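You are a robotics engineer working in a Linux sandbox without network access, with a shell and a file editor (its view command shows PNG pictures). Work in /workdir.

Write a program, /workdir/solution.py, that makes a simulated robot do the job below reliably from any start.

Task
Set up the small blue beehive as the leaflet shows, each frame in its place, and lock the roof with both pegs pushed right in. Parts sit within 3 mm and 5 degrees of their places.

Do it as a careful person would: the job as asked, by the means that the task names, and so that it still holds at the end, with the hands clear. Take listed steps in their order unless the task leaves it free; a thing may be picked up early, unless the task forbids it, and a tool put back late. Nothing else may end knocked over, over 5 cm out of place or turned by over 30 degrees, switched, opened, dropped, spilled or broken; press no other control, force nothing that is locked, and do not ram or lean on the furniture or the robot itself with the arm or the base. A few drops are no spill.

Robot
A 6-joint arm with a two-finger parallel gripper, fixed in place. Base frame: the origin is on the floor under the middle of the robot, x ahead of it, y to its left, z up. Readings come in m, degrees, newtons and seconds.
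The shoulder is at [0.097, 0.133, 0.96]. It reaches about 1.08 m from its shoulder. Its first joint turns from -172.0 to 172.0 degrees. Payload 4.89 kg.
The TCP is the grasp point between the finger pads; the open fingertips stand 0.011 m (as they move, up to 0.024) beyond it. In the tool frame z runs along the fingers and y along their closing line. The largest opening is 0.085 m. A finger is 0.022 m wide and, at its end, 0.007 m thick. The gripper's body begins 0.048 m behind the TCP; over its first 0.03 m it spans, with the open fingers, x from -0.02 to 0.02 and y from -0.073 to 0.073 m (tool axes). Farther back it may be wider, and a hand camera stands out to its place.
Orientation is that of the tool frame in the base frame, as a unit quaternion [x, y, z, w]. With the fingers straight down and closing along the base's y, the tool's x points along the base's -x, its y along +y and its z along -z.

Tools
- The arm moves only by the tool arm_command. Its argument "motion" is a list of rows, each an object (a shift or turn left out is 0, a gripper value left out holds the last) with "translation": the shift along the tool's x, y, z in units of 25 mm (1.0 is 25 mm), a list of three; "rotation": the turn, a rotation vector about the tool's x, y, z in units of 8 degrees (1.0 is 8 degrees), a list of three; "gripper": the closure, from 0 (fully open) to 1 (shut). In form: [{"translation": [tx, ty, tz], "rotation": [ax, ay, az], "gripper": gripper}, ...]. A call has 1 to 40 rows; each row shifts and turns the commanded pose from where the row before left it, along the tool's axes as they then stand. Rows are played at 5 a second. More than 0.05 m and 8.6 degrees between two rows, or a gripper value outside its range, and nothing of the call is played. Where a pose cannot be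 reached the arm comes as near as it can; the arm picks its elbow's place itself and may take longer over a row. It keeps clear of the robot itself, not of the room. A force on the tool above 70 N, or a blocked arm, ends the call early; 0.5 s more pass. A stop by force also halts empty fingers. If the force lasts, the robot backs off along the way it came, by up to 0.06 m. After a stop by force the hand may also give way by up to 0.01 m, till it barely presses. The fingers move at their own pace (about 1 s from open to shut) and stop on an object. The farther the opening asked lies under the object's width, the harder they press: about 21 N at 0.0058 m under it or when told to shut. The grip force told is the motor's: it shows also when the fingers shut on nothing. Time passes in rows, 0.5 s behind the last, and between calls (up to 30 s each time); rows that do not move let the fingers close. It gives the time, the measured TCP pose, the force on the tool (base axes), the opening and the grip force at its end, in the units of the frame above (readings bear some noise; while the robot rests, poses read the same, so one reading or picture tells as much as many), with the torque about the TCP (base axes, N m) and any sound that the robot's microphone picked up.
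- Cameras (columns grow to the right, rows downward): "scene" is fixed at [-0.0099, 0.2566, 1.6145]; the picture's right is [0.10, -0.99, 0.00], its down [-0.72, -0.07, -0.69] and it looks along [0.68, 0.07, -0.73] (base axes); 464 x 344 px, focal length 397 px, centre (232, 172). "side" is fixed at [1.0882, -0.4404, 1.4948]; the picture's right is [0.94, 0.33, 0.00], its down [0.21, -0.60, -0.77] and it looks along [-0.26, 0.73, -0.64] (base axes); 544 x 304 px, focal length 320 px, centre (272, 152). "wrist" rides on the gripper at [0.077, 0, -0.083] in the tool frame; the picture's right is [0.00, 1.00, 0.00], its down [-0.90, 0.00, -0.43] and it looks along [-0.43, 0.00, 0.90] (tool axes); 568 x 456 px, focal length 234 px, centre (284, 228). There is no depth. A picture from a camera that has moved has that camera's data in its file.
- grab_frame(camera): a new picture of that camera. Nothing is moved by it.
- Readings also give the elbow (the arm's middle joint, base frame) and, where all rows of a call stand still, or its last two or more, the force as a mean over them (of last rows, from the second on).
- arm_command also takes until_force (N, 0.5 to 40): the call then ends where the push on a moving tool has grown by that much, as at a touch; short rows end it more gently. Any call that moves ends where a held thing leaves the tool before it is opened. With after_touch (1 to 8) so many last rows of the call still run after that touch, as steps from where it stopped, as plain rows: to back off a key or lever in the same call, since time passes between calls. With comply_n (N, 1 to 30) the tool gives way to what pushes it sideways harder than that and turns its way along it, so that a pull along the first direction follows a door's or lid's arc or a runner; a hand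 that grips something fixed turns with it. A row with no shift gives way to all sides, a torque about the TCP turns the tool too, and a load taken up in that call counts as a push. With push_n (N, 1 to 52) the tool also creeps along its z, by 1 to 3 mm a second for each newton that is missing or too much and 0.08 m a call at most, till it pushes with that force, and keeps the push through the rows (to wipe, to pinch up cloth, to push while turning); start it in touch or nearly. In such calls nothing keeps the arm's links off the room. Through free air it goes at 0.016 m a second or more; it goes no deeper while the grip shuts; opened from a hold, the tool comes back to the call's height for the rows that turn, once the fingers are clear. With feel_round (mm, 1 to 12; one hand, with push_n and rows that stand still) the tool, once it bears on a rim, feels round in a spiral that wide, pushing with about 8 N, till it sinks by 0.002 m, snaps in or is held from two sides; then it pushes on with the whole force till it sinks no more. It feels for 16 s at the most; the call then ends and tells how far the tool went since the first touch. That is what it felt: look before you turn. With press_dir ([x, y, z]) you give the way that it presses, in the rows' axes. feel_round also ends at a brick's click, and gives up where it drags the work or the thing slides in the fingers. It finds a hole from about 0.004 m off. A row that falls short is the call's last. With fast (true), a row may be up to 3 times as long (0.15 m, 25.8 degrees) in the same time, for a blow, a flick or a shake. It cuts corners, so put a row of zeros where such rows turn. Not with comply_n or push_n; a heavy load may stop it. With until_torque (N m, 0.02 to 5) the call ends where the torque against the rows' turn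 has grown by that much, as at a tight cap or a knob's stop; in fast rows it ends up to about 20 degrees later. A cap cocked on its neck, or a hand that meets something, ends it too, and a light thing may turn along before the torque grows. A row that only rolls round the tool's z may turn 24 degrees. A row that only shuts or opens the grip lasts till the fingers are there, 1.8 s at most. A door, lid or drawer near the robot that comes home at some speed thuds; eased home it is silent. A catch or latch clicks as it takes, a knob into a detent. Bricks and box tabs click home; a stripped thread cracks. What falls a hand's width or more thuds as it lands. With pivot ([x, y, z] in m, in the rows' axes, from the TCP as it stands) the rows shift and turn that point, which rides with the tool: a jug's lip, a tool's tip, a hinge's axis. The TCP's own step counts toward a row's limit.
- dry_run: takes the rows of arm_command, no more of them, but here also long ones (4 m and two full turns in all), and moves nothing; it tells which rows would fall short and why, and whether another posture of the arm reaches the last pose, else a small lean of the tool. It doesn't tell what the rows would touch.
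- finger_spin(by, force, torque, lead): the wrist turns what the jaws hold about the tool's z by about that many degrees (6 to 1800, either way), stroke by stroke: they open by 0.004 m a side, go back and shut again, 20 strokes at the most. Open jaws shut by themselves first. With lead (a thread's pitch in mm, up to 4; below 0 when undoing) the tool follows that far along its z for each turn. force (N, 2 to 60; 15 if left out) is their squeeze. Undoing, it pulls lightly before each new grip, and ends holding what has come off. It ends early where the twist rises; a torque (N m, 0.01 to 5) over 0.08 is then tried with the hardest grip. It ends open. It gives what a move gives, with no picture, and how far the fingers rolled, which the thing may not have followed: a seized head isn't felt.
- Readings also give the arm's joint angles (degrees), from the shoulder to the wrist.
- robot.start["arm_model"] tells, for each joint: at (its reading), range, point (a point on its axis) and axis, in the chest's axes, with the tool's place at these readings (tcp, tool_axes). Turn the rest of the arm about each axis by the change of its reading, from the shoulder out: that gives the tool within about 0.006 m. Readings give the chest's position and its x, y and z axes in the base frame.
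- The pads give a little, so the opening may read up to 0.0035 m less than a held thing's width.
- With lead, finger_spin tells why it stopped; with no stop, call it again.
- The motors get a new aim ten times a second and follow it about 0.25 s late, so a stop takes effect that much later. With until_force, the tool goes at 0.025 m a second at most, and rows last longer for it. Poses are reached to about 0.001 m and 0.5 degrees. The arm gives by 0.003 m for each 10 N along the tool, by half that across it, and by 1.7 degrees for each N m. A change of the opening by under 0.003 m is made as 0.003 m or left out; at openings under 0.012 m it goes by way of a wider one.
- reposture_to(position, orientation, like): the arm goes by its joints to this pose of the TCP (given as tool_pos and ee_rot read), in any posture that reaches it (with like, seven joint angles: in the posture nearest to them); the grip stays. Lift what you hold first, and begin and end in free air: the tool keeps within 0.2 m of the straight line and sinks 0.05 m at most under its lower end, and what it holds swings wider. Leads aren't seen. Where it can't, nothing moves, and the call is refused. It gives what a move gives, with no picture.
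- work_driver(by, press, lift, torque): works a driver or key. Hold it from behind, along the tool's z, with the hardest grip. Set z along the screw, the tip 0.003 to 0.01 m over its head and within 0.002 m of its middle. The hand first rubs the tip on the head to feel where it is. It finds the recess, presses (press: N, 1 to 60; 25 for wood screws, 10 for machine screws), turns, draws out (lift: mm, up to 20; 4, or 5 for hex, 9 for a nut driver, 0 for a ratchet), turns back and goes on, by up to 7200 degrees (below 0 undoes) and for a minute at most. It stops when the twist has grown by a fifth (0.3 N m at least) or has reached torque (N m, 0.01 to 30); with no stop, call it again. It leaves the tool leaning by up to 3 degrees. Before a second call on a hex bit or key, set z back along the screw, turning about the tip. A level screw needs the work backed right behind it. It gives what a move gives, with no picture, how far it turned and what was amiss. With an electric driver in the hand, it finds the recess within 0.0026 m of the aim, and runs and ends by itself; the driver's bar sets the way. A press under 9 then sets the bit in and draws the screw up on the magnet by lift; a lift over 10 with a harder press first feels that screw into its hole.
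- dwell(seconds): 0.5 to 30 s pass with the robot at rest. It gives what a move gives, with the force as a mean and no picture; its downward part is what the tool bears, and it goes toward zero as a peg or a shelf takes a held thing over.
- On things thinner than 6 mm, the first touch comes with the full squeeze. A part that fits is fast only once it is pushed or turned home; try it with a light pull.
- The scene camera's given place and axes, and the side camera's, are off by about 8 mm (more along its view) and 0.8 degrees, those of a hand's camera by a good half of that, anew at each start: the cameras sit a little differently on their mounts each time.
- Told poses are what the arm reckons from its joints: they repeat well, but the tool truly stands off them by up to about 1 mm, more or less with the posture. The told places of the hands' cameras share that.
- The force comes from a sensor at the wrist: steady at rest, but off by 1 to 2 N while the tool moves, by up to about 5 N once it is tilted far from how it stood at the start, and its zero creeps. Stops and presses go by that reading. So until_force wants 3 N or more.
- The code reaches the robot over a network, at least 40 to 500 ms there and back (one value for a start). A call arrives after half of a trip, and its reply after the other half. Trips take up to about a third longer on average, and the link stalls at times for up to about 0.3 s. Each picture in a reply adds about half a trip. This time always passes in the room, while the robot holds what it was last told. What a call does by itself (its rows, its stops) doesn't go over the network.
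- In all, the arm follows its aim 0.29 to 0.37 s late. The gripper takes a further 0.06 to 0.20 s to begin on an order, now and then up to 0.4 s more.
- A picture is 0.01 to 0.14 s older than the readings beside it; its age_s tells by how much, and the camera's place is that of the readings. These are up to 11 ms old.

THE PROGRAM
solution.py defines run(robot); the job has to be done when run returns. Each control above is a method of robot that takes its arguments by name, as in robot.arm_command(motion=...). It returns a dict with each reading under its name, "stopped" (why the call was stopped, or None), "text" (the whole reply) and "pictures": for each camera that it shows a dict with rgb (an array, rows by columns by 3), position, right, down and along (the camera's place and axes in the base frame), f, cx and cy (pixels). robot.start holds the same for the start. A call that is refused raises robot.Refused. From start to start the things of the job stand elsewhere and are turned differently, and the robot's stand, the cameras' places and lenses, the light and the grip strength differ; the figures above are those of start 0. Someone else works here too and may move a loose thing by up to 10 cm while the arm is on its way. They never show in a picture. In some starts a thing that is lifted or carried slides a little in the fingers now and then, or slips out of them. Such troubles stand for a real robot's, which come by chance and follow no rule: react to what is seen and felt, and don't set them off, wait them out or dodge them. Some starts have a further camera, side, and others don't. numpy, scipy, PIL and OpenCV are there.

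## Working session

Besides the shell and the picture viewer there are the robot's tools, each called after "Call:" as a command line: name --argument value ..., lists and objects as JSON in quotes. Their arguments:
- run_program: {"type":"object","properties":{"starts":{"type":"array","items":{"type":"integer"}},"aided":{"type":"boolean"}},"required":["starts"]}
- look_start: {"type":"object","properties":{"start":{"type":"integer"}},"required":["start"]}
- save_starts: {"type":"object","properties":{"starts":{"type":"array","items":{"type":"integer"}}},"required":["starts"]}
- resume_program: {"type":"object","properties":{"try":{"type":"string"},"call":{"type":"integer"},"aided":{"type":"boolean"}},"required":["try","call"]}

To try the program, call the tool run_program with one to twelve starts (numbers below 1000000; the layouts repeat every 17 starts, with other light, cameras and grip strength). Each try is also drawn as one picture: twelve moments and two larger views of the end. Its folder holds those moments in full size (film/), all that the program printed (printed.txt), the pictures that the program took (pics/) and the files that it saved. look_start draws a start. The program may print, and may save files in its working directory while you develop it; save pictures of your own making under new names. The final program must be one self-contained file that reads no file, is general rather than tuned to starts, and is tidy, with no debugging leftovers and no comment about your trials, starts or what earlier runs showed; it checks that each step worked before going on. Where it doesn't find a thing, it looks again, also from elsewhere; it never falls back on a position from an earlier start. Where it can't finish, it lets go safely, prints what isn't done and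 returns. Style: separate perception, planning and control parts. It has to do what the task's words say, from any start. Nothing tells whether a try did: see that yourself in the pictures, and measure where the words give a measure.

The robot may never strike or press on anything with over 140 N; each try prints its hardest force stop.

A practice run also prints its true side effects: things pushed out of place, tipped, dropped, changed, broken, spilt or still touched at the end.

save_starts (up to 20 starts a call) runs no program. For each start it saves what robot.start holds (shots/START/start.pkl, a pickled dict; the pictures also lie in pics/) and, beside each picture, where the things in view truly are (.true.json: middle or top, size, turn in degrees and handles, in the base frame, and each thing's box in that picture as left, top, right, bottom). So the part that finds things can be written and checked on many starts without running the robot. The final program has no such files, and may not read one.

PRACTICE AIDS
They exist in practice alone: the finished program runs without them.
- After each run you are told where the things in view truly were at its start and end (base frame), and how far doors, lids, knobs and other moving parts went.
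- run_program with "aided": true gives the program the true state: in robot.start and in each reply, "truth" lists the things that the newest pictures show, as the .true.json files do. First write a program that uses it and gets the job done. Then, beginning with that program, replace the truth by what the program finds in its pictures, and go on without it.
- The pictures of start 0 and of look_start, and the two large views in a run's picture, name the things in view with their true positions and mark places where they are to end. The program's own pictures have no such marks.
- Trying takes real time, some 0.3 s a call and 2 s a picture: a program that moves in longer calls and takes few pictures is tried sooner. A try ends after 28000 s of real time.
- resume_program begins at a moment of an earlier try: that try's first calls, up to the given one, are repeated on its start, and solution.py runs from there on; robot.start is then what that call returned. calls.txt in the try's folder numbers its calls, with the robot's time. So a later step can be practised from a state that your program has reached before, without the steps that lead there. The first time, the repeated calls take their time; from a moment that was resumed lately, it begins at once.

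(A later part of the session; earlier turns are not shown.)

```bash
cd /workdir && ls && wc -l src/*.py && cat src/i_job.py
```

```text
base_explore.py
build.py
c1.py
c2.py
cal10.pkl
cap1.py
capture_base.py
crown.pkl
d0.py
d1.py
d2.py
d3.py
dbg.py
dev.py
drop0.py
drops
exp1.py
exp2.py
exp3.py
f.sh
fake.py
g1.py
g1_new.txt
g1_old.txt
g2.py
g3.py
g4.py
g5.py
h1.pkl
h1.py
k0.py
k1.py
k2.py
k3.py
k4.py
k5.py
k6.py
k7.py
lay.py
lg.sh
m0.py
m1.py
m10.py
m2.py
m3.py
m4.py
m5.py
m6.py
m7.py
m8.py
m9.py
old_b.py
pics
pre_tidy.py
q1.py
q10.py
q11.py
q12.py
q2.py
q3.py
q4.py
q5.py
q6.py
q7.py
q8.py
q9.py
r1.py
r10.py
r2.py
r3.py
r4.py
r5.py
r6.py
r7.py
r8.py
r9.py
reg.py
runs
s1.py
shots
sm.py
solution.py
src
src_014
src_015
src_023
start0
t.py
t1.py
t2.py
t3.py
t4.py
t5.py
t6.py
tools.py
v
   301 src/a_geometry.py
   166 src/b_shapes.py
   302 src/c_vision.py
   214 src/d1_find.py
   166 src/d2_fallen.py
    98 src/d3_hive.py
   210 src/d4_scene.py
    85 src/e_kinematics.py
   175 src/f_clearance.py
   298 src/g_grips.py
   157 src/h_control.py
   516 src/i_job.py
  2688 total
# ======================================================================================
# The job: looking for things
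# ======================================================================================

# Where the camera is pointed, in mm from the hive; some with its distance, heading and lean.
HIVE_SIGHTS = [((0, 0, 116), 0.2, 0, -15), ((0, 0, 116), 0.2, -60, 5), ((0, 0, 116), 0.2, -130, -10),
               ((0, -40, 90), 0.25, 0, 25), ((0, 0, 116), 0.2, 60, 5), ((0, 0, 116), 0.2, 130, -10)]
SURVEY = [(-350, 70, 60), (-200, 70, 60), (-330, -120, 0), (-120, -120, 0), (80, -120, 0), (260, -120, 0),
          (420, -100, 0), (350, 70, 60), (200, 90, 60)]
SEARCH = [(x, y, 50) for x in span(440, 220) for y in (-140, 90)]
ROUND_SIGHTS = [((0, 0), 0), ((-60, 40), 70), ((60, 40), -70), ((0, -80), 0), ((0, 70), 150)]
HIGHEST = 205 * MM


class Scout:
    """Takes the hand camera round to find things, and keeps the scene up to date."""

    def __init__(self, mover, start):
        self.mover, self.start = mover, start
        self.arm, self.planner, self.scene = mover.arm, mover.planner, mover.scene

    def room_views(self):
        """Pictures of the room: those of the start first, then new ones from high up all round the robot."""
        top = tool_pose(self.start)
        for name, picture in self.start["pictures"].items():
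            yield View(picture, top, self.start["gripper_width"]) if name == "wrist" else View(picture)
        below = [([box((-2000, 2000), (-2000, 2000), (-500, -30))], pose(top[:3, 3]))]
        for bearing in (0, 40, -40, 80, -80):
            point = self.planner.arm.foot * (1, 1, 0) + apply(turn(Z, bearing), (0.5, 0, top[2, 3] + 0.1))
            legs = self.planner.route(self.arm.at, hand_pose(point, bearing), self.mover.load(), [], below)
            if legs is not None:
                self.mover.follow(legs)
                yield self.arm.look()

    def find_hive(self):
        """Finds the hive, and with it the hand camera's true place. Gives the views taken of it."""
        for room in self.room_views():
            for rough in spot_hive(room, self.start["tool_pos"][2]):
                away = rough[:3, 1] @ (rough[:3, 3] - self.planner.arm.foot) > 0
                self.scene.begin(rough @ turn(Z, 0 if away else 180))
                view = self.mover.visit(apply(rough, (0, 0, 116 * MM)), 0.36, lean=-10, height=HIGHEST)
                found = view and sight_hive(view, self.scene.bench)
                if not found or not found.good(0.6):
                    continue
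                self.scene.begin(found.at)
                views = [view, *filter(None, (self.mover.visit(apply(found.at, MM * np.array(point)), *sight)
                                              for point, *sight in HIVE_SIGHTS))]
                found, mount = calibrate(views, found.at)
                if found.good(0.6):
                    self.scene.begin(found.at)
                    self.arm.mount = mount
                    return views
        raise DeadEnd("the hive was not found")

    def survey(self):
        """Finds the hive, looks over the whole board and takes stock of the parts."""
        views = self.find_hive()
        views += filter(None, (self.mover.visit(apply(self.scene.bench, MM * np.array(spot)), 0.29) for spot in SURVEY))
        self.scene.add_board(views)
        self.scene.add_parts(views)
        for kind in self.scene.missing():
            self.search(kind, self.scene.hive.middle)
        self.scene.add_stands(views)

    def inspect(self, point):
        """Close views of a point from three sides."""
        return list(filter(None, (self.mover.visit(point, 0.21, heading, lean, 50 * MM)
                                  for heading, lean in ((0, 20), (70, 5), (-70, 5)))))

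    def view_side(self, at, marks, least):
        """A view of marks on the side of a part that faces along its -y, if there is one so square on."""
        marks, bodies, ahead = apply(at, marks), self.scene.occluders(), at[:3, 1]

        def shows(eye):
            return np.mean((unit(marks - eye) @ ahead) * ~hidden(eye, marks, bodies)) > least

        heading = np.degrees(np.arctan2(ahead[1], ahead[0])) - yaw_of(self.scene.bench) - 90
        return self.mover.visit(marks.mean(0), 0.27, heading, 20, shows=shows)

    def confirm(self, part, views=()):
        """Looks closely at a loose part and fits it anew. If it is not there, it is forgotten."""
        views = [*views, *self.inspect(part.middle)]
        if part.kind == "gate":
            face = part.shape.points[part.shape.points[:, 1] < -3 * MM]
            sides = (self.view_side(part.at @ turn(Z, angle), face, least)
                     for least, angle in itertools.product((0.6, 0.4), (0, 180)))
            views += itertools.islice(filter(None, sides), 1)
        if not self.scene.refit(part, views):
            self.scene.things.remove(part)

    def look_round(self, point, turned):
        """Looks at a point from all round, and takes note of the parts that have left it or come there."""
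        point = apply(self.scene.bench, (*apply(inverse(self.scene.bench), point)[:2], 50 * MM))
        views = list(filter(None, (self.mover.visit(point + self.scene.bench[:3, :2] @ offset * MM, 0.32,
                                                    heading + turned, height=HIGHEST)
                                   for offset, heading in ROUND_SIGHTS)))
        for part in self.scene.loose():
            if views and self.scene.gone(part, views[0]) and self.scene.track(part, views) is False:
                self.scene.things.remove(part)
        if len(views) < 3:
            return
        for kind in self.scene.missing():
            part = self.scene.stray(kind, views, point)
            if part is not None:
                self.scene.things.append(part)
                self.confirm(part, views)

    def search(self, kind, near, turns=(0,)):
        """Looks for the missing parts of a kind round a point, then all over the table, the nearest spots first."""
        spots = sorted(apply(self.scene.bench, MM * np.array(SEARCH)), key=lambda spot: np.linalg.norm(spot - near))
        for turned, spot in itertools.product(turns, [near, *spots]):
            if kind in self.scene.missing():
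                self.look_round(spot, turned)

    def lose(self, part):
        """Forgets where a part is, and looks for it again."""
        if part in self.scene.things:
            self.scene.things.remove(part)
        self.search(part.kind, part.middle)

    def examine(self, part):
        """Makes sure of where a loose part is, and looks for it if it is not there."""
        self.confirm(part)
        self.search(part.kind, part.middle)

    def view_front(self, at, least):
        """A view of the side of the roof that is its front if it has this pose."""
        return self.view_side(at, ROOF_FRONT.points[::3], least)

    def orient_roof(self, roof):
        """Finds out which long side of the roof is its front, from the holes and the number on it."""
        for least, angle in itertools.product((0.55, 0.4, 0.25), (0, 180)):
            view = self.view_front(roof.at @ turn(Z, angle), least)
            if view is None:
                continue
            if not self.scene.track(roof, [view]):
                self.examine(roof)
                raise Mishap("the roof is not where it was")
            found = check(ROOF_FRONT, [view], roof.at @ turn(Z, angle), self.scene.occluders(roof))
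            if found.count >= 30 and not 0.3 < found.support < 0.5:
                roof.at = roof.at @ turn(Z, angle if found.support > 0.4 else angle + 180)
                return

    def track_site(self, step, views):
        """Fits the thing that takes a step's part, and the thing that this sits on."""
        site = self.scene.parts(step.site)[0]
        for thing in (site.base, site):
            if thing is not None and thing.kind != "board":
                self.scene.track(thing, views)

    def check_hive(self):
        """Takes close views of the hive and fits it anew, also if it has been pushed aside. Gives the views."""
        hive = self.scene.hive
        views = self.inspect(apply(hive.at, HIVE.top))
        if self.scene.track(hive, views) is False:
            moved = settle(HIVE, views, hive.at, 100, 30, RESTING, self.scene.occluders(hive))
            if moved.good(0.65, 200):
                hive.at = moved.at
        return views

    def sits(self, part, step, views):
        """Whether the views show a part in its place; None if it is out of sight."""
        site = self.scene.parts(step.site)[0]
        guesses = [site.at @ pose(-MM * short * step.way) @ step.rest for short in (0, 5, 10, 16)]
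        seen = self.scene.track_placed(part, views, guesses)
        return seen and bool(step.met_by(inverse(site.at) @ part.at))

    def displaced(self, step, views):
        """Whether the views show clearly that a step's part no longer sits in its place."""
        seated = fit(step.part.shape, views, step.part.at, SEATED, bodies=self.scene.occluders(step.part))
        return seated.count >= 60 and seated.support < 0.6 and self.sits(step.part, step, views) is False


# ======================================================================================
# The job: taking parts and putting them in
# ======================================================================================

# Offsets from the true line for one go after another at putting a part in: ahead, aside and twisted (mm).
NUDGES = [(0, 0, 0), (0, 0, 0), (1, 0, 0), (-1, 0, 0), (0, 1, 0), (0, -1, 0), (0, 0, 1), (0, 0, -1),
          (2, 0, 0), (-2, 0, 0)]


class Fitter:
    """Takes parts and puts them in their places, checking each move by sight and by touch."""

    def __init__(self, mover, scout):
        self.mover, self.scout = mover, scout
        self.arm, self.planner, self.scene = mover.arm, mover.planner, mover.scene
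        self.handling = Handling(self.planner, self.scene)
        self.gripped, self.wedged, self.origin, self.trail = None, False, None, []

    def review(self, part):
        """Looks at a part and what lies round it. Whatever has left its place is looked for again."""
        view = self.arm.look()
        lost = [part] if self.scene.track(part, [view]) is False else [
            thing for thing in self.scene.loose()
            if thing is not part and np.linalg.norm(thing.middle - part.middle) < 0.2 and self.scene.gone(thing, view)]
        if lost:
            self.mover.back_off()
            self.scout.lose(lost[0])
            raise Mishap(f"the {lost[0].kind} is not where it was")

    def come_to(self, part, step):
        """Brings the open hand before a part. Gives the way to take it and the step that the grip is for."""
        for _ in range(3):
            plan = (step and self.handling.plan(part, step)) or self.handling.plan_aside(part)
            if plan is None:
                break
            taking, target = plan
            planned = part.at = part.at @ taking.symmetry
            before = self.planner.standoff(planned @ taking.grip.tool, Load(taking.opening), self.scene.bodies(part))
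            if not self.mover.travel(before):
                self.handling.failed.append(planned @ taking.grip.tool)
                continue
            self.arm.open(taking.opening)
            self.review(part)
            if part.kind == "cork":
                part.at = min((part.at @ turn(Z, angle) for angle in span(30, 1)), key=lambda at: gap(at, planned)[1])
            distance, angle = gap(planned @ taking.grip.tool, part.at @ taking.grip.tool)
            if distance < 4 * MM and angle < 5:
                self.mover.follow([line(self.arm.at, part.at @ inverse(planned) @ self.arm.at)])
                return taking, target
        self.handling.failed.append(pose(part.middle))
        self.scout.examine(part)
        raise Mishap(f"the hand cannot get at the {part.kind}")

    def close_in(self, part, taking):
        """Puts the fingers round a part and shuts them. Tells what went wrong, if anything."""
        for _ in range(2):
            aim = part.at @ taking.grip.tool
            if not self.mover.reach(aim, 5, 4 * MM):
                return f"the fingers met something at the {part.kind}"
            self.review(part)
            if gap(aim, part.at @ taking.grip.tool)[0] > 3 * MM:
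                return f"the {part.kind} is not quite where it was"
            if gap(self.arm.at, part.at @ taking.grip.tool)[0] < 1.2 * MM:
                break
        self.arm.shut()
        if not -5 * MM < self.arm.opening - taking.grip.width < 2.5 * MM:
            self.arm.open(taking.opening)
            return f"the grip on the {part.kind} failed"
        return None

    def take(self, part, step):
        """Takes a part and lifts it a little. Gives the step that the grip is for."""
        taking, target = self.come_to(part, step)
        trouble = self.close_in(part, taking)
        if trouble:
            self.handling.failed.append(part.at @ taking.grip.tool)
            self.mover.back_off()
            self.scout.examine(part)
            raise Mishap(trouble)
        off = untwist(inverse(part.at @ taking.grip.tool) @ self.arm.at) * (1, 0, 1, 0, 1, 0)
        self.origin, self.trail = part.at, []
        square = taking.grip.square
        self.wedged = self.arm.opening > square.width + 0.4 * MM
        self.mover.held, self.mover.width, self.mover.bumped = part, max(square.width, self.arm.opening), False
        part.base, part.local = self.arm, inverse((taking.grip if self.wedged else square).tool @ twist(off))
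        self.gripped = part.local
        out = self.planner.way_out(self.arm.at, self.mover.load(), self.scene.bodies(part))
        self.mover.feel(shift(z=LIFT) @ self.arm.at if out is None else out, 14, 3 * MM)
        return target

    def tool_for(self, step, local):
        """Where the tool is when the held part has this pose in the step's site."""
        return self.scene.site(step) @ local @ inverse(self.mover.held.local)

    def line_up(self, step, stop):
        """Holds the part at a stop before its place, by what the camera sees of both."""
        for _ in range(3):
            aim = self.tool_for(step, stop)
            if gap(self.arm.aim, aim)[0] > 1 * MM and not self.mover.reach(aim, 8, 5 * MM):
                raise Mishap(f"the {step.kind} met something on its way")
            view = self.arm.look()
            self.gripped = self.scene.track_held(self.mover.held, view, self.gripped, self.wedged, self.mover.bumped)
            self.scout.track_site(step, [view])
            if gap(aim, self.tool_for(step, stop))[0] < 2 * MM:
                break

    def slide_in(self, step, ahead, aside, twisted):
        """One go at moving the part from the last stop into its place, nudged by so many millimetres off the true
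        line. It goes on until it is felt to arrive, or as far as the fingers can. Tells whether it got there."""
        part, side, last_stop = self.mover.held, self.arm.at[:3, 1], self.tool_for(step, step.stops[-1])
        way = self.scene.site(step)[:3, :3] @ step.way
        early = self.handling.release_gap(self.tool_for(step, step.place), self.mover.width, way,
                                          self.scene.bodies(part))
        if early is None:
            early = self.handling.release_gap(self.tool_for(step, step.place), self.mover.width, way,
                                              self.scene.bodies(part), -0.7 * MM)
        if early is None:
            raise Mishap(f"the {step.kind} has shifted too far in the fingers")
        middle, across = pose(part.middle), np.array([unit(np.cross(side, way)), side])
        spin = turn(way, np.degrees(twisted * 1.5 * MM / max(part.shape.radius, 0.05)))
        start = pose(MM * np.array([ahead, aside]) @ across) @ middle @ spin @ inverse(middle) @ last_stop
        self.mover.feel(start, 8, 3 * MM)
        self.arm.trim(start, across, 0.55 * MM)
        end = self.tool_for(step, step.before(early))
        depth = (end - self.arm.at)[:3, 3] @ way + (0 if early else 6 * MM)
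        self.mover.feel(pose(depth * way) @ self.arm.aim, 6 if step.site == "roof" else 4, 1.5 * MM)
        if (end - self.arm.at)[:3, 3] @ way > (6 * MM if step.site == "board" else 2.2 * MM):
            self.mover.follow([line(self.arm.at, last_stop)])
            return False
        if early:
            self.arm.trim(end, across[1:], 0.4 * MM)
        return True

    def put_in(self, step):
        """Brings the held part into its place, as far as the fingers can go with it."""
        if not self.mover.travel(self.tool_for(step, step.stops[0])):
            raise Mishap(f"there is no way for the {step.kind}")
        for stop in step.stops:
            self.line_up(step, stop)
            self.trail.append(self.arm.at)
        for number, nudge in enumerate(NUDGES):
            if number:
                self.line_up(step, step.stops[-1])
            if self.slide_in(step, *nudge):
                return
        raise Mishap(f"the {step.kind} does not go in")

    def let_go(self, step):
        """Lets go of the part where the step has brought it, and draws back. Gives the part if it sits in its place."""
        part, site = self.mover.release(), self.scene.parts(step.site)[0]
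        part.at = site.at @ step.rest
        self.mover.back_off()
        views = [self.arm.look()]
        if step.site == "board":
            if not self.scene.track(part, views):
                self.scout.examine(part)
            return None
        part.attach(site)
        if part.kind == "roof":
            views += filter(None, [self.scout.view_front(part.at, 0.4)])
        self.scout.track_site(step, views)
        if not self.scout.sits(part, step, views):
            views += self.scout.inspect(apply(part.at, part.shape.top))
            self.scout.track_site(step, views)
            if not self.scout.sits(part, step, views):
                part.attach(None)
                self.scout.examine(part)
                raise Mishap(f"the {part.kind} does not sit right")
        if part.kind == "roof" and check(ROOF_FRONT, views, part.at).support < 0.3:
            part.attach(None)
            part.at = part.at @ turn(Z, 180)
            raise Mishap("the roof is on back to front")
        return part

    def move(self, part, step):
        """Takes a part towards a step's place, or without a step out of the way. Gives it once it sits in its place."""
        target = self.take(part, step)
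        self.put_in(target)
        return self.let_go(target)

    def put_back(self):
        """Sets the held part down: on a free stretch of the board, or where it was taken from."""
        part, bodies = self.mover.held, self.scene.bodies(self.mover.held)
        while self.trail:
            self.mover.feel(self.trail.pop(), 15, 5 * MM)
        back = [set_down(part.kind, inverse(self.scene.parts("board")[0].at) @ self.origin)]
        spots = [(self.handling.placing(inverse(part.local), self.mover.width, spot, bodies), spot)
                 for spot in self.handling.spots(part)]
        spots = [spot for _, spot in sorted((pair for pair in spots if pair[0] is not None), key=lambda pair: pair[0])]
        for spot in back + spots if self.origin[2, 2] > 0.999 and part.kind != "gate" else spots + back:
            if self.mover.travel(self.tool_for(spot, spot.stops[0])):
                self.put_in(spot)
                self.let_go(spot)
                return

    def empty_hand(self):
        """After a mishap: puts back what is still held, and looks for what has slipped out."""
        try:
            if self.mover.holds():
                self.handling.failed.append(self.origin @ inverse(self.gripped))
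                self.put_back()
        except Mishap as mishap:
            print(f"while putting it back: {mishap}")
        if self.mover.holds():
            self.arm.feel(shift(z=-self.arm.at[2, 3] + self.scene.bench[2, 3]) @ self.arm.at, 4, 4 * MM)
        if self.mover.held is not None:
            part = self.mover.release()
            self.scene.things.remove(part)
            self.mover.back_off()
            self.scout.lose(part)

    def push_home(self, step):
        """Pushes a peg right in with the shut fingers. Tells whether it was felt to be in."""
        def tool(distance):
            return self.scene.parts("roof")[0].at @ step.before(distance) @ PEG_PUSH.tool

        self.arm.shut()
        if not self.mover.travel(tool(25 * MM)):
            raise Mishap("there is no way to the peg")
        self.scout.track_site(step, [self.arm.look()])
        self.mover.feel(tool(-3 * MM), 4, 1.5 * MM)
        short = (tool(0) - self.arm.at)[:3, 3] @ self.scene.parts("roof")[0].at[:3, 1]
        self.mover.follow([line(self.arm.at, tool(25 * MM))])
        return short < 2.5 * MM


# ======================================================================================
# The job: the leaflet's steps in their order
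# ======================================================================================

MOST_MISHAPS, MOST_GOES = 7, 14
COVERS = {"crown board": ("gate", "honey frame", "wax frame", "feeder"), "roof": ("crown board", "cork", "queen cage")}
# Besides mishaps, these are what views that show too little to work with can raise.
SETBACKS = (Mishap, ValueError, LookupError, cv2.error)


class Job:
    def __init__(self, robot):
        planner, self.scene = Planner(robot.start), Scene()
        self.mover = Mover(Arm(robot, planner.bracket), planner, self.scene)
        self.scout = Scout(self.mover, robot.start)
        self.fitter = Fitter(self.mover, self.scout)
        self.steps, self.locked = leaflet(), False
        self.goes, self.mishaps = collections.Counter(), collections.Counter()

    def steps_of(self, *kinds):
        return [step for step in self.steps if step.kind in kinds]

    def choose(self, step):
        """The loose part for a step. Of two alike, it is the one that has given less trouble, else the nearer one."""
        self.scout.search(step.kind, self.scene.hive.middle, (35, -35))
        if step.kind in self.scene.missing():
            raise DeadEnd(f"the {step.kind} was not found")
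        return min((part for part in self.scene.loose() if part.kind == step.kind),
                   key=lambda part: self.fitter.handling.failures(pose(part.middle), 60 * MM, 181)
                   + np.linalg.norm(part.middle - self.scene.hive.middle))

    def found_in_place(self, step):
        """A loose part that has come to sit in the step's place already, or None."""
        site = self.scene.parts(step.site)[0]
        for part in self.scene.loose():
            if part.kind == step.kind and step.met_by(inverse(site.at) @ part.at):
                part.attach(site)
                return part
        return None

    def recheck(self, steps, views):
        """Makes sure that the parts of these steps still sit in their places; else they are to be done again."""
        for step in steps:
            if self.scout.displaced(step, views):
                part, step.part = step.part, None
                part.attach(None)
                self.scout.examine(part)
                step.part = self.found_in_place(step)
        if any(step.part is None for step in steps):
            raise Mishap("an earlier part has left its place")

    def carry_out(self, step):
        """One go at a step. Before the crown board or the roof covers other parts, those are checked once more."""
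        if step.kind in COVERS:
            self.recheck(self.steps_of(*COVERS[step.kind]), self.scout.check_hive())
        elif self.mishaps[step.name] > 1 and step.site == "hive":
            self.scout.check_hive()
        part = self.choose(step)
        if part.kind == "roof":
            self.scout.orient_roof(part)
        step.part = self.found_in_place(step)
        if step.part is not None:
            return
        if blocker := self.fitter.handling.blocker(part, step):
            self.fitter.move(blocker, None)
        else:
            step.part = self.fitter.move(part, step)

    def lock(self):
        """Pushes both pegs right in, and looks at the finished hive once more."""
        pegs = self.steps_of("peg")
        for step in pegs:
            if not any(self.fitter.push_home(step) for _ in range(3)):
                raise Mishap(f"{step.name}: it does not go right in")
        roof = self.scene.parts("roof")[0]
        views = list(filter(None, [self.mover.visit(apply(roof.at, (0, -75 * MM, 0)), 0.25, 0, 25)]))
        self.scout.track_site(pegs[0], views)
        self.recheck(pegs, views)
        self.locked = True

    def next_task(self):
        """The name of what is to be done next, and the call that has a go at it."""
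        if not self.scene.parts("board"):
            return "taking stock", self.scout.survey
        for step in self.steps:
            if step.part is None:
                return step.name, functools.partial(self.carry_out, step)
        return "pegs pushed right in", self.lock

    def work(self):
        while not self.locked:
            name, task = self.next_task()
            self.goes[name] += 1
            if self.goes[name] > MOST_GOES or self.mishaps[name] > MOST_MISHAPS:
                raise DeadEnd(f"too many tries at: {name}")
            try:
                self.fitter.empty_hand()
                task()
            except SETBACKS as setback:
                print(f"{name}: {setback}")
                self.mishaps[name] += 1

    def run(self):
        try:
            self.work()
            print("the hive is set up and locked")
        except DeadEnd as trouble:
            undone = [step.name for step in self.steps if step.part is None]
            print(f"gave up ({trouble}); not done: {', '.join([*undone, 'pegs pushed right in'])}")
        with contextlib.suppress(*SETBACKS):
            self.fitter.empty_hand()
            if self.scene.hive is not None:
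                self.mover.visit(self.scene.hive.middle, 0.4, lean=10)


def run(robot):
    Job(robot).run()
```

```bash
cd /workdir && cat src/d4_scene.py src/c_vision.py
```

```text
# ======================================================================================
# Perception: what stands where
# ======================================================================================

STEADY = freedom((1.2, 1.2, 0.35), (0.05, 0.05, 1.2))
SEATED = freedom(0.6, 0.6)
RESTING = freedom((30, 30, 0.8), (0.1, 0.1, 20))
TILTED = freedom((30, 30, 6), (5, 5, 20))
FIRM = freedom((0.25, 0.15, 0.25), (0.1, 0.25, 0.15))
# Ways in which a held part may have shifted: the support below which each is tried, the least number of edge points
# that it takes, its freedom, and the grid that is searched.
SLIDES = [(0.92, 0, freedom((0.4, 0.2, 4), (0.3, 1, 0.4)), offset_grid(zs=span(9, 1.5) + 6)),
          (0.8, 0, freedom((0.4, 0.2, 4), (0.3, 4, 0.4)),
           offset_grid(zs=span(12, 1.5) + 3, turns=span(20, 2.5), axis=Y)),
          (0.7, 80, freedom((3, 0.4, 6), (1.5, 8, 2)),
           offset_grid(span(12, 1.5), zs=span(12, 1.5) + 3, turns=span(20, 2.5), axis=Y))]
TWISTS = [(0.8, 0, freedom((1, 0.4, 4), (1, 3, 10)), offset_grid(zs=span(6, 1.5) + 3, turns=span(30, 1)))]
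WEDGES = [(0.85, 0, freedom((1, 1.5, 3), (5, 2, 5)), offset_grid(zs=span(3, 1.5), turns=span(14, 1), axis=axis))
          for axis in (X, Z)]
GROUNDS = MM * np.array([0, -12])  # the board and the table
LEDGES = MM * np.array([12, 22, 122])  # the hive's floor, the gate's holder and the crown board
TABLE = [box((-900, 900), (-500, 900), (-100, -12))]
LEAFLET = [box((-900, 900), (255, 900), (-12, 275))]
ROOF_FRONT = SHAPES["roof"].only("front")
ROOF_PLACE = shift(z=75 * MM)


class Thing:
    """A part of the kit, or a stand. While it sits in another thing or in the hand, it moves with that."""

    def __init__(self, kind, shape, at):
        self.kind, self.shape = kind, shape
        self.base, self.local = None, at

    @property
    def at(self):
        return self.local if self.base is None else self.base.at @ self.local

    @at.setter
    def at(self, at):
        self.local = at if self.base is None else inverse(self.base.at) @ at

    @property
    def middle(self):
        return apply(self.at, self.shape.middle)

    def attach(self, base):
        at, self.base = self.at, base
        self.at = at


def levelled(at):
    return flat_pose(*at[:3, 3], yaw_of(at))


class Scene:
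    """What is known to stand on the table. `bench` is the frame of the hive as it was first found."""

    def __init__(self):
        self.hive, self.bench, self.things = None, None, []

    def begin(self, hive):
        self.hive = Thing("hive", HIVE, hive)
        self.bench = hive
        self.things = [self.hive]

    def bodies(self, *without):
        return [(TABLE, self.bench), (LEAFLET, self.bench)] + [
            (thing.shape.solids, thing.at) for thing in self.things if thing not in without]

    def occluders(self, *without):
        return self.bodies(*without)[2:]

    def blanket(self, height):
        """A body that covers the whole table up to a height, for ways that must clear things not yet seen."""
        return [box((-900, 900), (-500, 900), (-100, height / MM))], self.bench

    def parts(self, kind):
        return [thing for thing in self.things if thing.kind == kind]

    def loose(self):
        return [thing for thing in self.things if thing.kind in SHAPES and thing.base is None]

    def missing(self):
        return [kind for kind, count in COUNTS.items() if len(self.parts(kind)) < count]

    def site(self, step):
        """The pose of the thing that takes a step's part. A peg goes through the roof and the hive: for it, the
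        pose is shifted sideways so that the place lies between their two holes."""
        at = self.parts(step.site)[0].at
        if step.site != "roof":
            return at
        hole = step.place[:3, 3]
        return at @ shift(x=(apply(inverse(at) @ self.hive.at @ ROOF_PLACE, hole) - hole)[0] / 2)

    def add_board(self, views):
        found = settle(BOARD, views, self.bench @ shift(y=-55 * MM), 40, 4, bodies=self.occluders())
        self.things.append(Thing("board", BOARD, found.at))

    def find(self, kind, faces, views, middle, size, levels):
        area = self.bench @ shift(*apply(inverse(self.bench), middle)[:2])
        return find(SHAPES[kind], faces, views, area, size, levels, self.bodies()[:1] + self.occluders(),
                    COUNTS[kind] - len(self.parts(kind)))

    def add_parts(self, views):
        """Takes stock of the parts as they are laid out."""
        for kind in self.missing():
            poses = self.find(kind, top_faces(kind), views, apply(self.bench, (0.02, -0.04, 0)), (1.2, 0.6), GROUNDS)
            self.things += [Thing(kind, SHAPES[kind], at) for at in poses]
        self.add_stands(views)

    def stray(self, kind, views, middle):
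        """A missing part that these views of a point seem to show, however it may lie; or None."""
        small, shape = tumbled_faces(kind), SHAPES[kind]
        level = self.find(kind, top_faces(kind) + small, views, middle, (0.44, 0.44),
                          [*GROUNDS, *LEDGES] if small else GROUNDS)
        guesses = [] if small else guess_poses(kind, views, middle, 0.25, self.bodies())
        best = likeliest(shape, views, level + guesses, self.occluders())
        if best.good(0.6, 100):
            level = [at for at in level if apart(shape, at, best.at) < 4 * MM] or [best.at]
        if level and (not kind.endswith("frame") or frame_kind(views, level[0], self.occluders()) == kind):
            return Thing(kind, shape, level[0])
        return None

    def add_stands(self, views):
        """Adds the stands that the feeder and the gate come in."""
        for feeder in self.parts("feeder"):
            self.add_stand("rack", RACK, views, [feeder.at @ shift(x * MM, 0, -97 * MM) for x in span(92, 46)])
        for gate in self.parts("gate"):
            self.add_stand("holder", HOLDER, views, [gate.at, gate.at @ turn(Z, 180)])

    def add_stand(self, kind, shape, views, guesses):
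        if self.parts(kind):
            return
        near = nearest_views(views, guesses[0][:3, 3] + 0.05 * Z, 4) or views
        found = max((settle(shape, near, at, 4, 2, bodies=self.occluders(), tries=1) for at in guesses),
                    key=lambda found: found.support)
        self.things.append(Thing(kind, shape, found.at))

    def gone(self, thing, view):
        """Whether the view shows clearly that a thing is no longer where it was."""
        found = fit(thing.shape, [view], thing.at, STEADY, (4, 3, 2), self.occluders(thing))
        return (found.count >= max(50, len(thing.shape.points) / 6) and found.support < 0.3
                and unit(view.eye - thing.middle)[2] > 0.6)

    def track(self, thing, views):
        """Fits a resting thing near where it was last seen. Tells whether it is there; None if it is out of sight."""
        bodies = self.occluders(thing)
        at = levelled(thing.at) if thing is self.hive else thing.at
        found = fit(thing.shape, views, at, STEADY, bodies=bodies)
        if found.count < (120 if thing is self.hive else 25):
            return None
        if found.support < 0.72:
            moved = settle(thing.shape, views, at, 8, 8, RESTING, bodies)
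            found = moved if moved.good(found.support + 0.1, 40) else found
        if found.support < 0.65 and thing is not self.hive and thing.shape.radius > 40 * MM:
            tilted = fit(thing.shape, views, found.at, TILTED, (6, 5, 4, 3, 2, 1.5, 1.5), bodies)
            found = tilted if tilted.good(found.support + 0.15, 40) else found
        if found.good(0.5):
            thing.at = found.at
        return found.good(0.5)

    def refit(self, thing, views):
        """Fits a loose part anew, however it may lie. Tells whether it is there."""
        bodies = self.occluders(thing)
        steady = fit(thing.shape, views, thing.at, STEADY, bodies=bodies)
        free = likeliest(thing.shape, views, [thing.at], bodies)
        turned = free.count and gap(free.at, thing.at)[1] > 45 and free.evidence > steady.evidence
        found = free if turned or free.good(steady.support + 0.08, 50) else steady
        there = found.good(0.55 if found.at[2, 2] > 0.999 else 0.67, 40)
        if there:
            thing.at = found.at
        return there

    def track_placed(self, thing, views, guesses):
        """Fits a part that may not have gone all the way in. Tells whether it is there; None if it is out of sight."""
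        bodies = self.occluders(thing)
        found = fit(thing.shape, views, guesses[0], SEATED, bodies=bodies)
        if found.count < 20:
            return None
        if found.support < 0.9:
            other = max((fit(thing.shape, views, guess, TILTED, (8, 6, 5, 4, 3, 2, 1.5, 1.5), bodies)
                         for guess in guesses), key=lambda other: other.support)
            found = other if other.support > found.support + 0.12 else found
        if found.good(0.55):
            thing.at = found.at
        return found.good(0.55)

    def track_held(self, thing, view, gripped, wedged, bumped):
        """Fits the part in the hand, given its pose there so far. Gives that pose, or a new one if it has slid.

        Left to itself, a part only sinks between the pads: any other shift has to show very clearly.
        """
        side = view.tool[:3, 1]
        ahead = unit(np.cross(side, -Z))
        pads = pose(apply(view.tool, (0, 0, fingertip(view.opening) - 6 * MM)),
                    np.column_stack([ahead, side, np.cross(ahead, side)]))
        at, bodies = view.tool @ gripped, self.occluders(thing)
        firm = found = fit(thing.shape, [view], at, FIRM, bodies=bodies, frame=pads)
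        shifts = [*(WEDGES if wedged else ()), *SLIDES, *(TWISTS if thing.kind == "crown board" else ())]
        for enough, least, free, grid in shifts:
            if found.support < enough and firm.count >= least:
                slid = best_fit(thing.shape, [view], at, pads, grid, 2, free, bodies)
                sunk = apply(at - slid.at, thing.shape.middle)[2] > 1 * MM and gap(at, slid.at)[1] < 3
                needed = max(found.support + 0.1, 0 if sunk or wedged or bumped else firm.support + 0.33)
                found = slid if slid.good(needed) and apart(thing.shape, found.at, slid.at) > 1.3 * MM else found
        if not found.good(0.5):
            return gripped
        thing.at = found.at
        return gripped if found is firm else thing.local
# ======================================================================================
# Perception: pictures, and shapes fitted to their edges
# ======================================================================================

DIRECTIONS = 12


class View:
    """One picture with its camera. A hand camera's view also knows the tool's pose and opening."""

    def __init__(self, picture, tool=None, opening=None):
        self.rgb = np.ascontiguousarray(picture["rgb"][..., :3]).astype(np.uint8)
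        self.height, self.width = self.rgb.shape[:2]
        self.focal = float(picture["f"])
        self.centre = np.array([picture["cx"], picture["cy"]], float) - 0.5
        self.told = self.camera = camera_pose(picture)
        self.tool, self.opening = tool, opening
        red, green, blue = np.moveaxis(self.rgb.astype(np.float32), 2, 0)
        channels = np.dstack([(red + green + blue) / 3, 1.1 * (red - green), 0.9 * ((red + green) / 2 - blue)])
        self.signal = cv2.GaussianBlur(channels, (0, 0), 0.7)
        self.edge_maps = {}

    @property
    def eye(self):
        return self.camera[:3, 3]

    def project(self, points):
        """Pixels of points in the base frame, and whether each lies inside the picture."""
        local = apply(inverse(self.camera), points)
        pixels = self.centre + self.focal * local[..., :2] / np.maximum(local[..., 2:], 1e-3)
        inside = ((local[..., 2] > 0.01) & (pixels >= 3).all(-1)
                  & (pixels[..., 0] <= self.width - 4) & (pixels[..., 1] <= self.height - 4))
        return pixels, inside

    def rays(self, pixels):
        flat = (np.asarray(pixels, float) - self.centre) / self.focal
        return unit(np.concatenate([flat, np.ones_like(flat[..., :1])], -1) @ self.camera[:3, :3].T)

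    def on_level(self, pixels, height):
        """Where the rays through these pixels meet a level plane."""
        rays = self.rays(pixels)
        return self.eye + rays * ((height - self.eye[2]) / np.minimum(rays[..., 2:], -1e-3))

    def open_sight(self):
        """A picture that is 1 where the room shows, and 0 at its own border and where the hand is in the way."""
        mask = np.zeros((self.height, self.width), np.uint8)
        mask[3:-3, 3:-3] = 1
        for solid in hand_solids(round(self.opening / MM)) if self.tool is not None else ():
            cv2.fillConvexPoly(mask, cv2.convexHull(np.rint(self.project(apply(self.tool, solid.corners))[0])
                                                    .astype(np.int32)), 0)
        return cv2.erode(mask, np.ones((7, 7), np.uint8)).astype(np.float32)

    @property
    def colours(self):
        return Colours(cv2.blur(self.rgb, (3, 3)), self.open_sight > 0)

    def sees(self, points, bodies=()):
        """Which points are in the picture, with neither the hand nor one of the bodies before them."""
        seen = self.project(points)[1]
        if self.tool is not None:
            seen[seen] = ~hidden(self.eye, points[seen], [(hand_solids(round(self.opening / MM)), self.tool)], 1 * MM)
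        seen[seen] = ~hidden(self.eye, points[seen], bodies)
        return seen

    def edge_map(self, slack):
        if slack not in self.edge_maps:
            self.edge_maps[slack] = edge_layers(edge_field(self.signal), slack)
        return self.edge_maps[slack]


def edge_field(signal):
    """The edges in a picture as complex numbers: the size tells how clear one is, the angle is twice its normal's.

    Only thin, well aligned edges count, so that wood grain and soft shadows do not.
    """
    fine = signal - cv2.GaussianBlur(signal, (0, 0), 3.0)
    dx, dy = cv2.Sobel(fine, -1, 1, 0, scale=0.25), cv2.Sobel(fine, -1, 0, 1, scale=0.25)
    real, imaginary = (cv2.GaussianBlur(cv2.transform(part, np.ones((1, 3))), (0, 0), 1.0)
                       for part in (dx * dx - dy * dy, 2 * dx * dy))
    energy = np.hypot(real, imaginary)
    floor = 2.0 * np.sqrt(np.median(energy[::3, ::3])) + 0.02 * cv2.blur(signal[..., 0], (5, 5)) + 0.5
    return (real + 1j * imaginary) / (energy + floor ** 2)


def edge_layers(field, slack):
    """For each of a fan of directions, how clear an edge of that direction runs within some pixels of each pixel."""
    clear = np.abs(field) + 1e-6
    disc = cv2.getStructuringElement(cv2.MORPH_ELLIPSE, (2 * slack + 1, 2 * slack + 1))
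    layers = []
    for angle in np.arange(DIRECTIONS) * 2 * np.pi / DIRECTIONS:
        aligned = 0.5 + (field.real * float(np.cos(angle)) + field.imag * float(np.sin(angle))) / (2 * clear)
        layer = (255 * clear * np.square(np.square(aligned))).astype(np.uint8)
        layers.append(cv2.GaussianBlur(cv2.dilate(layer, disc), (0, 0), 0.5 + 0.5 * slack) if slack else layer)
    return np.stack(layers)


def layer_of(normals):
    return np.rint(np.arctan2(normals[:, 1], normals[:, 0]) * DIRECTIONS / np.pi).astype(int) % DIRECTIONS


def sample(image, pixels):
    """The image's values at these pixels, interpolated."""
    flat = np.asarray(pixels, np.float32).reshape(-1, 2)
    padded = np.zeros((-(-max(len(flat), 1) // 512) * 512, 2), np.float32)
    padded[:len(flat)] = flat
    values = cv2.remap(image, padded.reshape(-1, 512, 2), None, cv2.INTER_LINEAR, borderMode=cv2.BORDER_REPLICATE)
    return values.reshape(len(padded), -1)[:len(flat)].reshape(np.shape(pixels)[:-1] + image.shape[2:])


def edge_points(view, shape, at, bodies=()):
    """The shape's edge points that the view shows: their numbers, pixels and normals in the picture."""
    index = np.flatnonzero(shape.facing(apply(inverse(at), view.eye)))
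    index = index[view.sees(apply(at, shape.points[index]), [(shape.solids, at), *bodies])]
    pixels = view.project(apply(at, shape.points[index]))[0]
    ahead = view.project(apply(at, shape.points[index] + 0.2 * MM * shape.tangents[index]))[0]
    along = unit(ahead - pixels)
    return index, pixels, np.column_stack([-along[:, 1], along[:, 0]])


def crowded(pixels, normals, edges):
    """Points that have another edge running so close beside them that the two would blur into one."""
    out = np.zeros(len(pixels), bool)
    if len(pixels) > 1:
        i, j = cKDTree(pixels).query_pairs(4.0, output_type="ndarray").T
        between = np.abs(np.einsum("ij,ij->i", pixels[i] - pixels[j], normals[i]))
        close = ((edges[i] != edges[j]) & (np.abs(np.einsum("ij,ij->i", normals[i], normals[j])) > 0.95)
                 & (between > 0.6) & (between < 2.5))
        out[i[close]] = out[j[close]] = True
    return out


def nearest_edges(view, pixels, normals, edges, reach):
    """For each point, how far along its normal the picture's edge lies, and how clear that edge is (0 to 1)."""
    steps = np.arange(-np.ceil(reach) - 1.5, np.ceil(reach) + 1.75, 0.5)
    along = np.column_stack([normals[:, 1], -normals[:, 0]])
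    across = pixels[:, None] + steps[None, :, None] * normals[:, None]
    profile = sum(sample(view.signal, across + side * along[:, None]) for side in (-1.0, 0.0, 1.0)) / 3
    slope = profile[:, 4:] - profile[:, :-4]
    pooled, count = slope.copy(), np.ones(len(pixels))
    joined = (edges[1:] == edges[:-1]) & (np.linalg.norm(np.diff(pixels, axis=0), axis=1) < 12)
    pooled[1:][joined] += slope[:-1][joined]
    pooled[:-1][joined] += slope[1:][joined]
    count[1:] += joined
    count[:-1] += joined
    strength = np.linalg.norm(pooled, axis=2) / count[:, None]
    before, here, after = strength[:, :-2], strength[:, 1:-1], strength[:, 2:]
    offsets = steps[3:-3] + 0.25 * (before - after) / np.minimum(before - 2 * here + after, -1e-6)
    floor = 4.0 + 0.04 * profile[:, :, 0].mean(1, keepdims=True)
    clear = here ** 2 / (here ** 2 + floor ** 2)
    peaks = (here >= before) & (here > after)
    merit = np.where(peaks, clear * np.sqrt(here) * np.exp(-0.5 * (offsets / (0.7 * reach)) ** 2), 0.0)
    best = (np.arange(len(pixels)), merit.argmax(1))
    found = merit[best] > 0
    return np.where(found, offsets[best], 0.0), np.where(found, clear[best], 0.0)


def motion_terms(view, points, normals):
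    """How the points (base frame) move along their normals in the picture, per metre of shift in the base frame."""
    local = apply(inverse(view.camera), points)
    scale = view.focal / local[:, 2:]
    inward = -np.einsum("ij,ij->i", normals, local[:, :2])[:, None] / local[:, 2:]
    return scale * np.hstack([normals, inward]) @ view.camera[:3, :3].T


def twist_terms(frame, points, terms):
    """The same for a twist of the points in the given frame's own axes."""
    local_terms = terms @ frame[:3, :3]
    return np.hstack([local_terms, np.cross(apply(inverse(frame), points), local_terms)])


def freedom(shifts, turns):
    """How far a pose may be off along (mm) and about (degrees) its own three axes."""
    return np.concatenate([MM * np.broadcast_to(shifts, 3), np.radians(np.broadcast_to(turns, 3))]) + 1e-7


STANDING = freedom((30, 30, 0.4), (0.1, 0.1, 20))


class Fit:
    """A fitted pose. Support is the share of the edge points in view that found their edge."""

    def __init__(self, at, support=0.0, count=0):
        self.at, self.support, self.count = at, support, count
        self.evidence = (support - 0.5) * count

    def good(self, support=0.5, count=20):
        return bool(self.support >= support and self.count >= count)


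def measure_edges(view, shape, at, bodies, reach):
    """The shape's edge points in a view, how they move in it, and for each one a row of three figures: by how many
    pixels it misses the picture's edge, how clear that edge is, and its share in a fit. None if too few are in view."""
    index, pixels, normals = edge_points(view, shape, at, bodies)
    if len(index) < 3:
        return None
    edges, points = shape.edges[index], apply(at, shape.points[index])
    share = np.where(crowded(pixels, normals, edges), 0.2, 1.0) / np.sqrt(np.bincount(edges)[edges])
    figures = np.column_stack([*nearest_edges(view, pixels, normals, edges, reach), share])
    return points, motion_terms(view, points, normals), figures


def robust_step(rows, misses, weights, state, spreads, reach):
    """The change of a state that best undoes the misses, ever less swayed by outliers, and the misses that are left.

    The state is drawn towards zero, each of its values according to its spread.
    """
    left = misses
    for scale in np.geomspace(reach, max(0.3 * reach, 0.45), 4):
        weight = weights / (1 + (left / scale) ** 2) ** 2 / 0.4 ** 2
        normal = rows.T @ (rows * weight[:, None]) + np.diag(spreads ** -2.0)
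        step = np.linalg.solve(normal, rows.T @ (weight * misses) - state / spreads ** 2)
        left = misses - rows @ step
    return step, left


def fit(shape, views, at, free=STANDING, reaches=(4, 3, 2, 1.5, 1.5), bodies=(), frame=None):
    """Moves the shape until its edges lie on those in the views, looking so many pixels far in each round.

    `free` tells how far it may move in the axes of `frame` (if not given, a level frame at its middle).
    """
    frame = pose(apply(at, shape.middle)) if frame is None else frame
    in_frame, moved, result = inverse(frame) @ at, np.eye(4), Fit(at)
    for reach in reaches:
        measured = list(filter(None, (measure_edges(view, shape, result.at, bodies, reach) for view in views)))
        if not measured:
            break
        points, terms, figures = map(np.vstack, zip(*measured))
        misses, clear, share = figures.T
        step, left = robust_step(twist_terms(frame @ moved, points, terms), misses, clear * share,
                                 untwist(moved), free, reach)
        moved = moved @ twist(step)
        result = Fit(frame @ moved @ in_frame, support_of(clear, left), len(left))
    return result


def support_of(clear, misses):
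    return float(np.mean((clear > 0.4) & (np.abs(misses) < 1.0)))


def check(shape, views, at, bodies=()):
    """How well the views bear out a pose as it is."""
    return fit(shape, views, at, freedom(0.3, 0.1), (2,), bodies)


def edge_scores(shape, views, at, offsets, slack, bodies=(), most=160):
    """How well the shape's edges, as seen at one pose, match the views when moved to each of many poses near it."""
    total, count = np.zeros(len(offsets)), 0
    for view in views:
        index, _, normals = edge_points(view, shape, at, bodies)
        if len(index) < 8:
            continue
        keep = np.linspace(0, len(index) - 1, min(most, len(index))).astype(int)
        layer = layer_of(normals[keep])
        moved = inverse(view.camera) @ at @ offsets
        local = np.einsum("kij,nj->kni", moved[:, :3, :3], shape.points[index[keep]]) + moved[:, None, :3, 3]
        pixels = np.rint(view.centre + view.focal * local[..., :2] / np.maximum(local[..., 2:], 1e-3)).astype(int)
        values = view.edge_map(slack)[layer, np.clip(pixels[..., 1], 0, view.height - 1),
                                      np.clip(pixels[..., 0], 0, view.width - 1)]
        total += values.mean(1) * len(index) / 255
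        count += len(index)
    return total / max(count, 1)


def offset_grid(xs=(0,), ys=(0,), zs=(0,), turns=(0,), axis=Z):
    """All poses made of these shifts (mm) and turns (degrees) about one axis."""
    shifts = MM * np.array(list(itertools.product(xs, ys, zs)), float)
    grid = np.repeat(np.array([turn(axis, angle) for angle in turns]), len(shifts), 0)
    grid[:, :3, 3] = np.tile(shifts, (len(turns), 1))
    return grid


def span(limit, step):
    return step * np.arange(-int(limit / step), int(limit / step) + 1)


def best_fit(shape, views, at, frame, grid, slack, free, bodies=(), tries=3):
    """Tries the shape at each move of a grid, given in a frame's axes, fits the best matches and keeps the best."""
    in_frame = inverse(frame) @ at
    offsets = inverse(in_frame) @ grid @ in_frame
    scores = edge_scores(shape, views, at, offsets, slack, bodies)
    pixel = min(np.linalg.norm(view.eye - apply(at, shape.middle)) / view.focal for view in views)
    marks = shape.points[::max(1, len(shape.points) // 12)]
    places = np.einsum("kij,nj->kni", offsets[:, :3, :3], marks) + offsets[:, None, :3, 3]
    fits = []
    while len(fits) < tries and scores.max() >= 0:
        best = scores.argmax()
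        fits.append(fit(shape, views, at @ offsets[best], free, (slack + 2.5, 3, 2, 1.5, 1.5), bodies,
                        frame @ grid[best]))
        scores[np.linalg.norm(places - places[best], axis=2).max(1) < (2 * slack + 2) * pixel] = -1
    return max(fits, key=lambda found: found.support)


def settle(shape, views, at, shift_mm, turn_degrees, free=STANDING, bodies=(), tries=3):
    """Searches round the rough pose of a part that rests on something level, and fits it there."""
    frame = pose(apply(at, shape.middle))
    pixel = min(np.linalg.norm(view.eye - frame[:3, 3]) / view.focal for view in views) / MM
    step = max(1.5 * pixel, shift_mm / 10)
    radius = np.linalg.norm((apply(at, shape.points) - frame[:3, 3])[:, :2], axis=1).max() / MM
    turn_step = min(8.0, max(np.degrees(1.5 * step / radius), turn_degrees / 10))
    grid = offset_grid(span(shift_mm, step), span(shift_mm, step), turns=span(turn_degrees, turn_step))
    return best_fit(shape, views, at, frame, grid, int(np.clip(round(0.5 * step / pixel), 1, 4)), free, bodies, tries)
```

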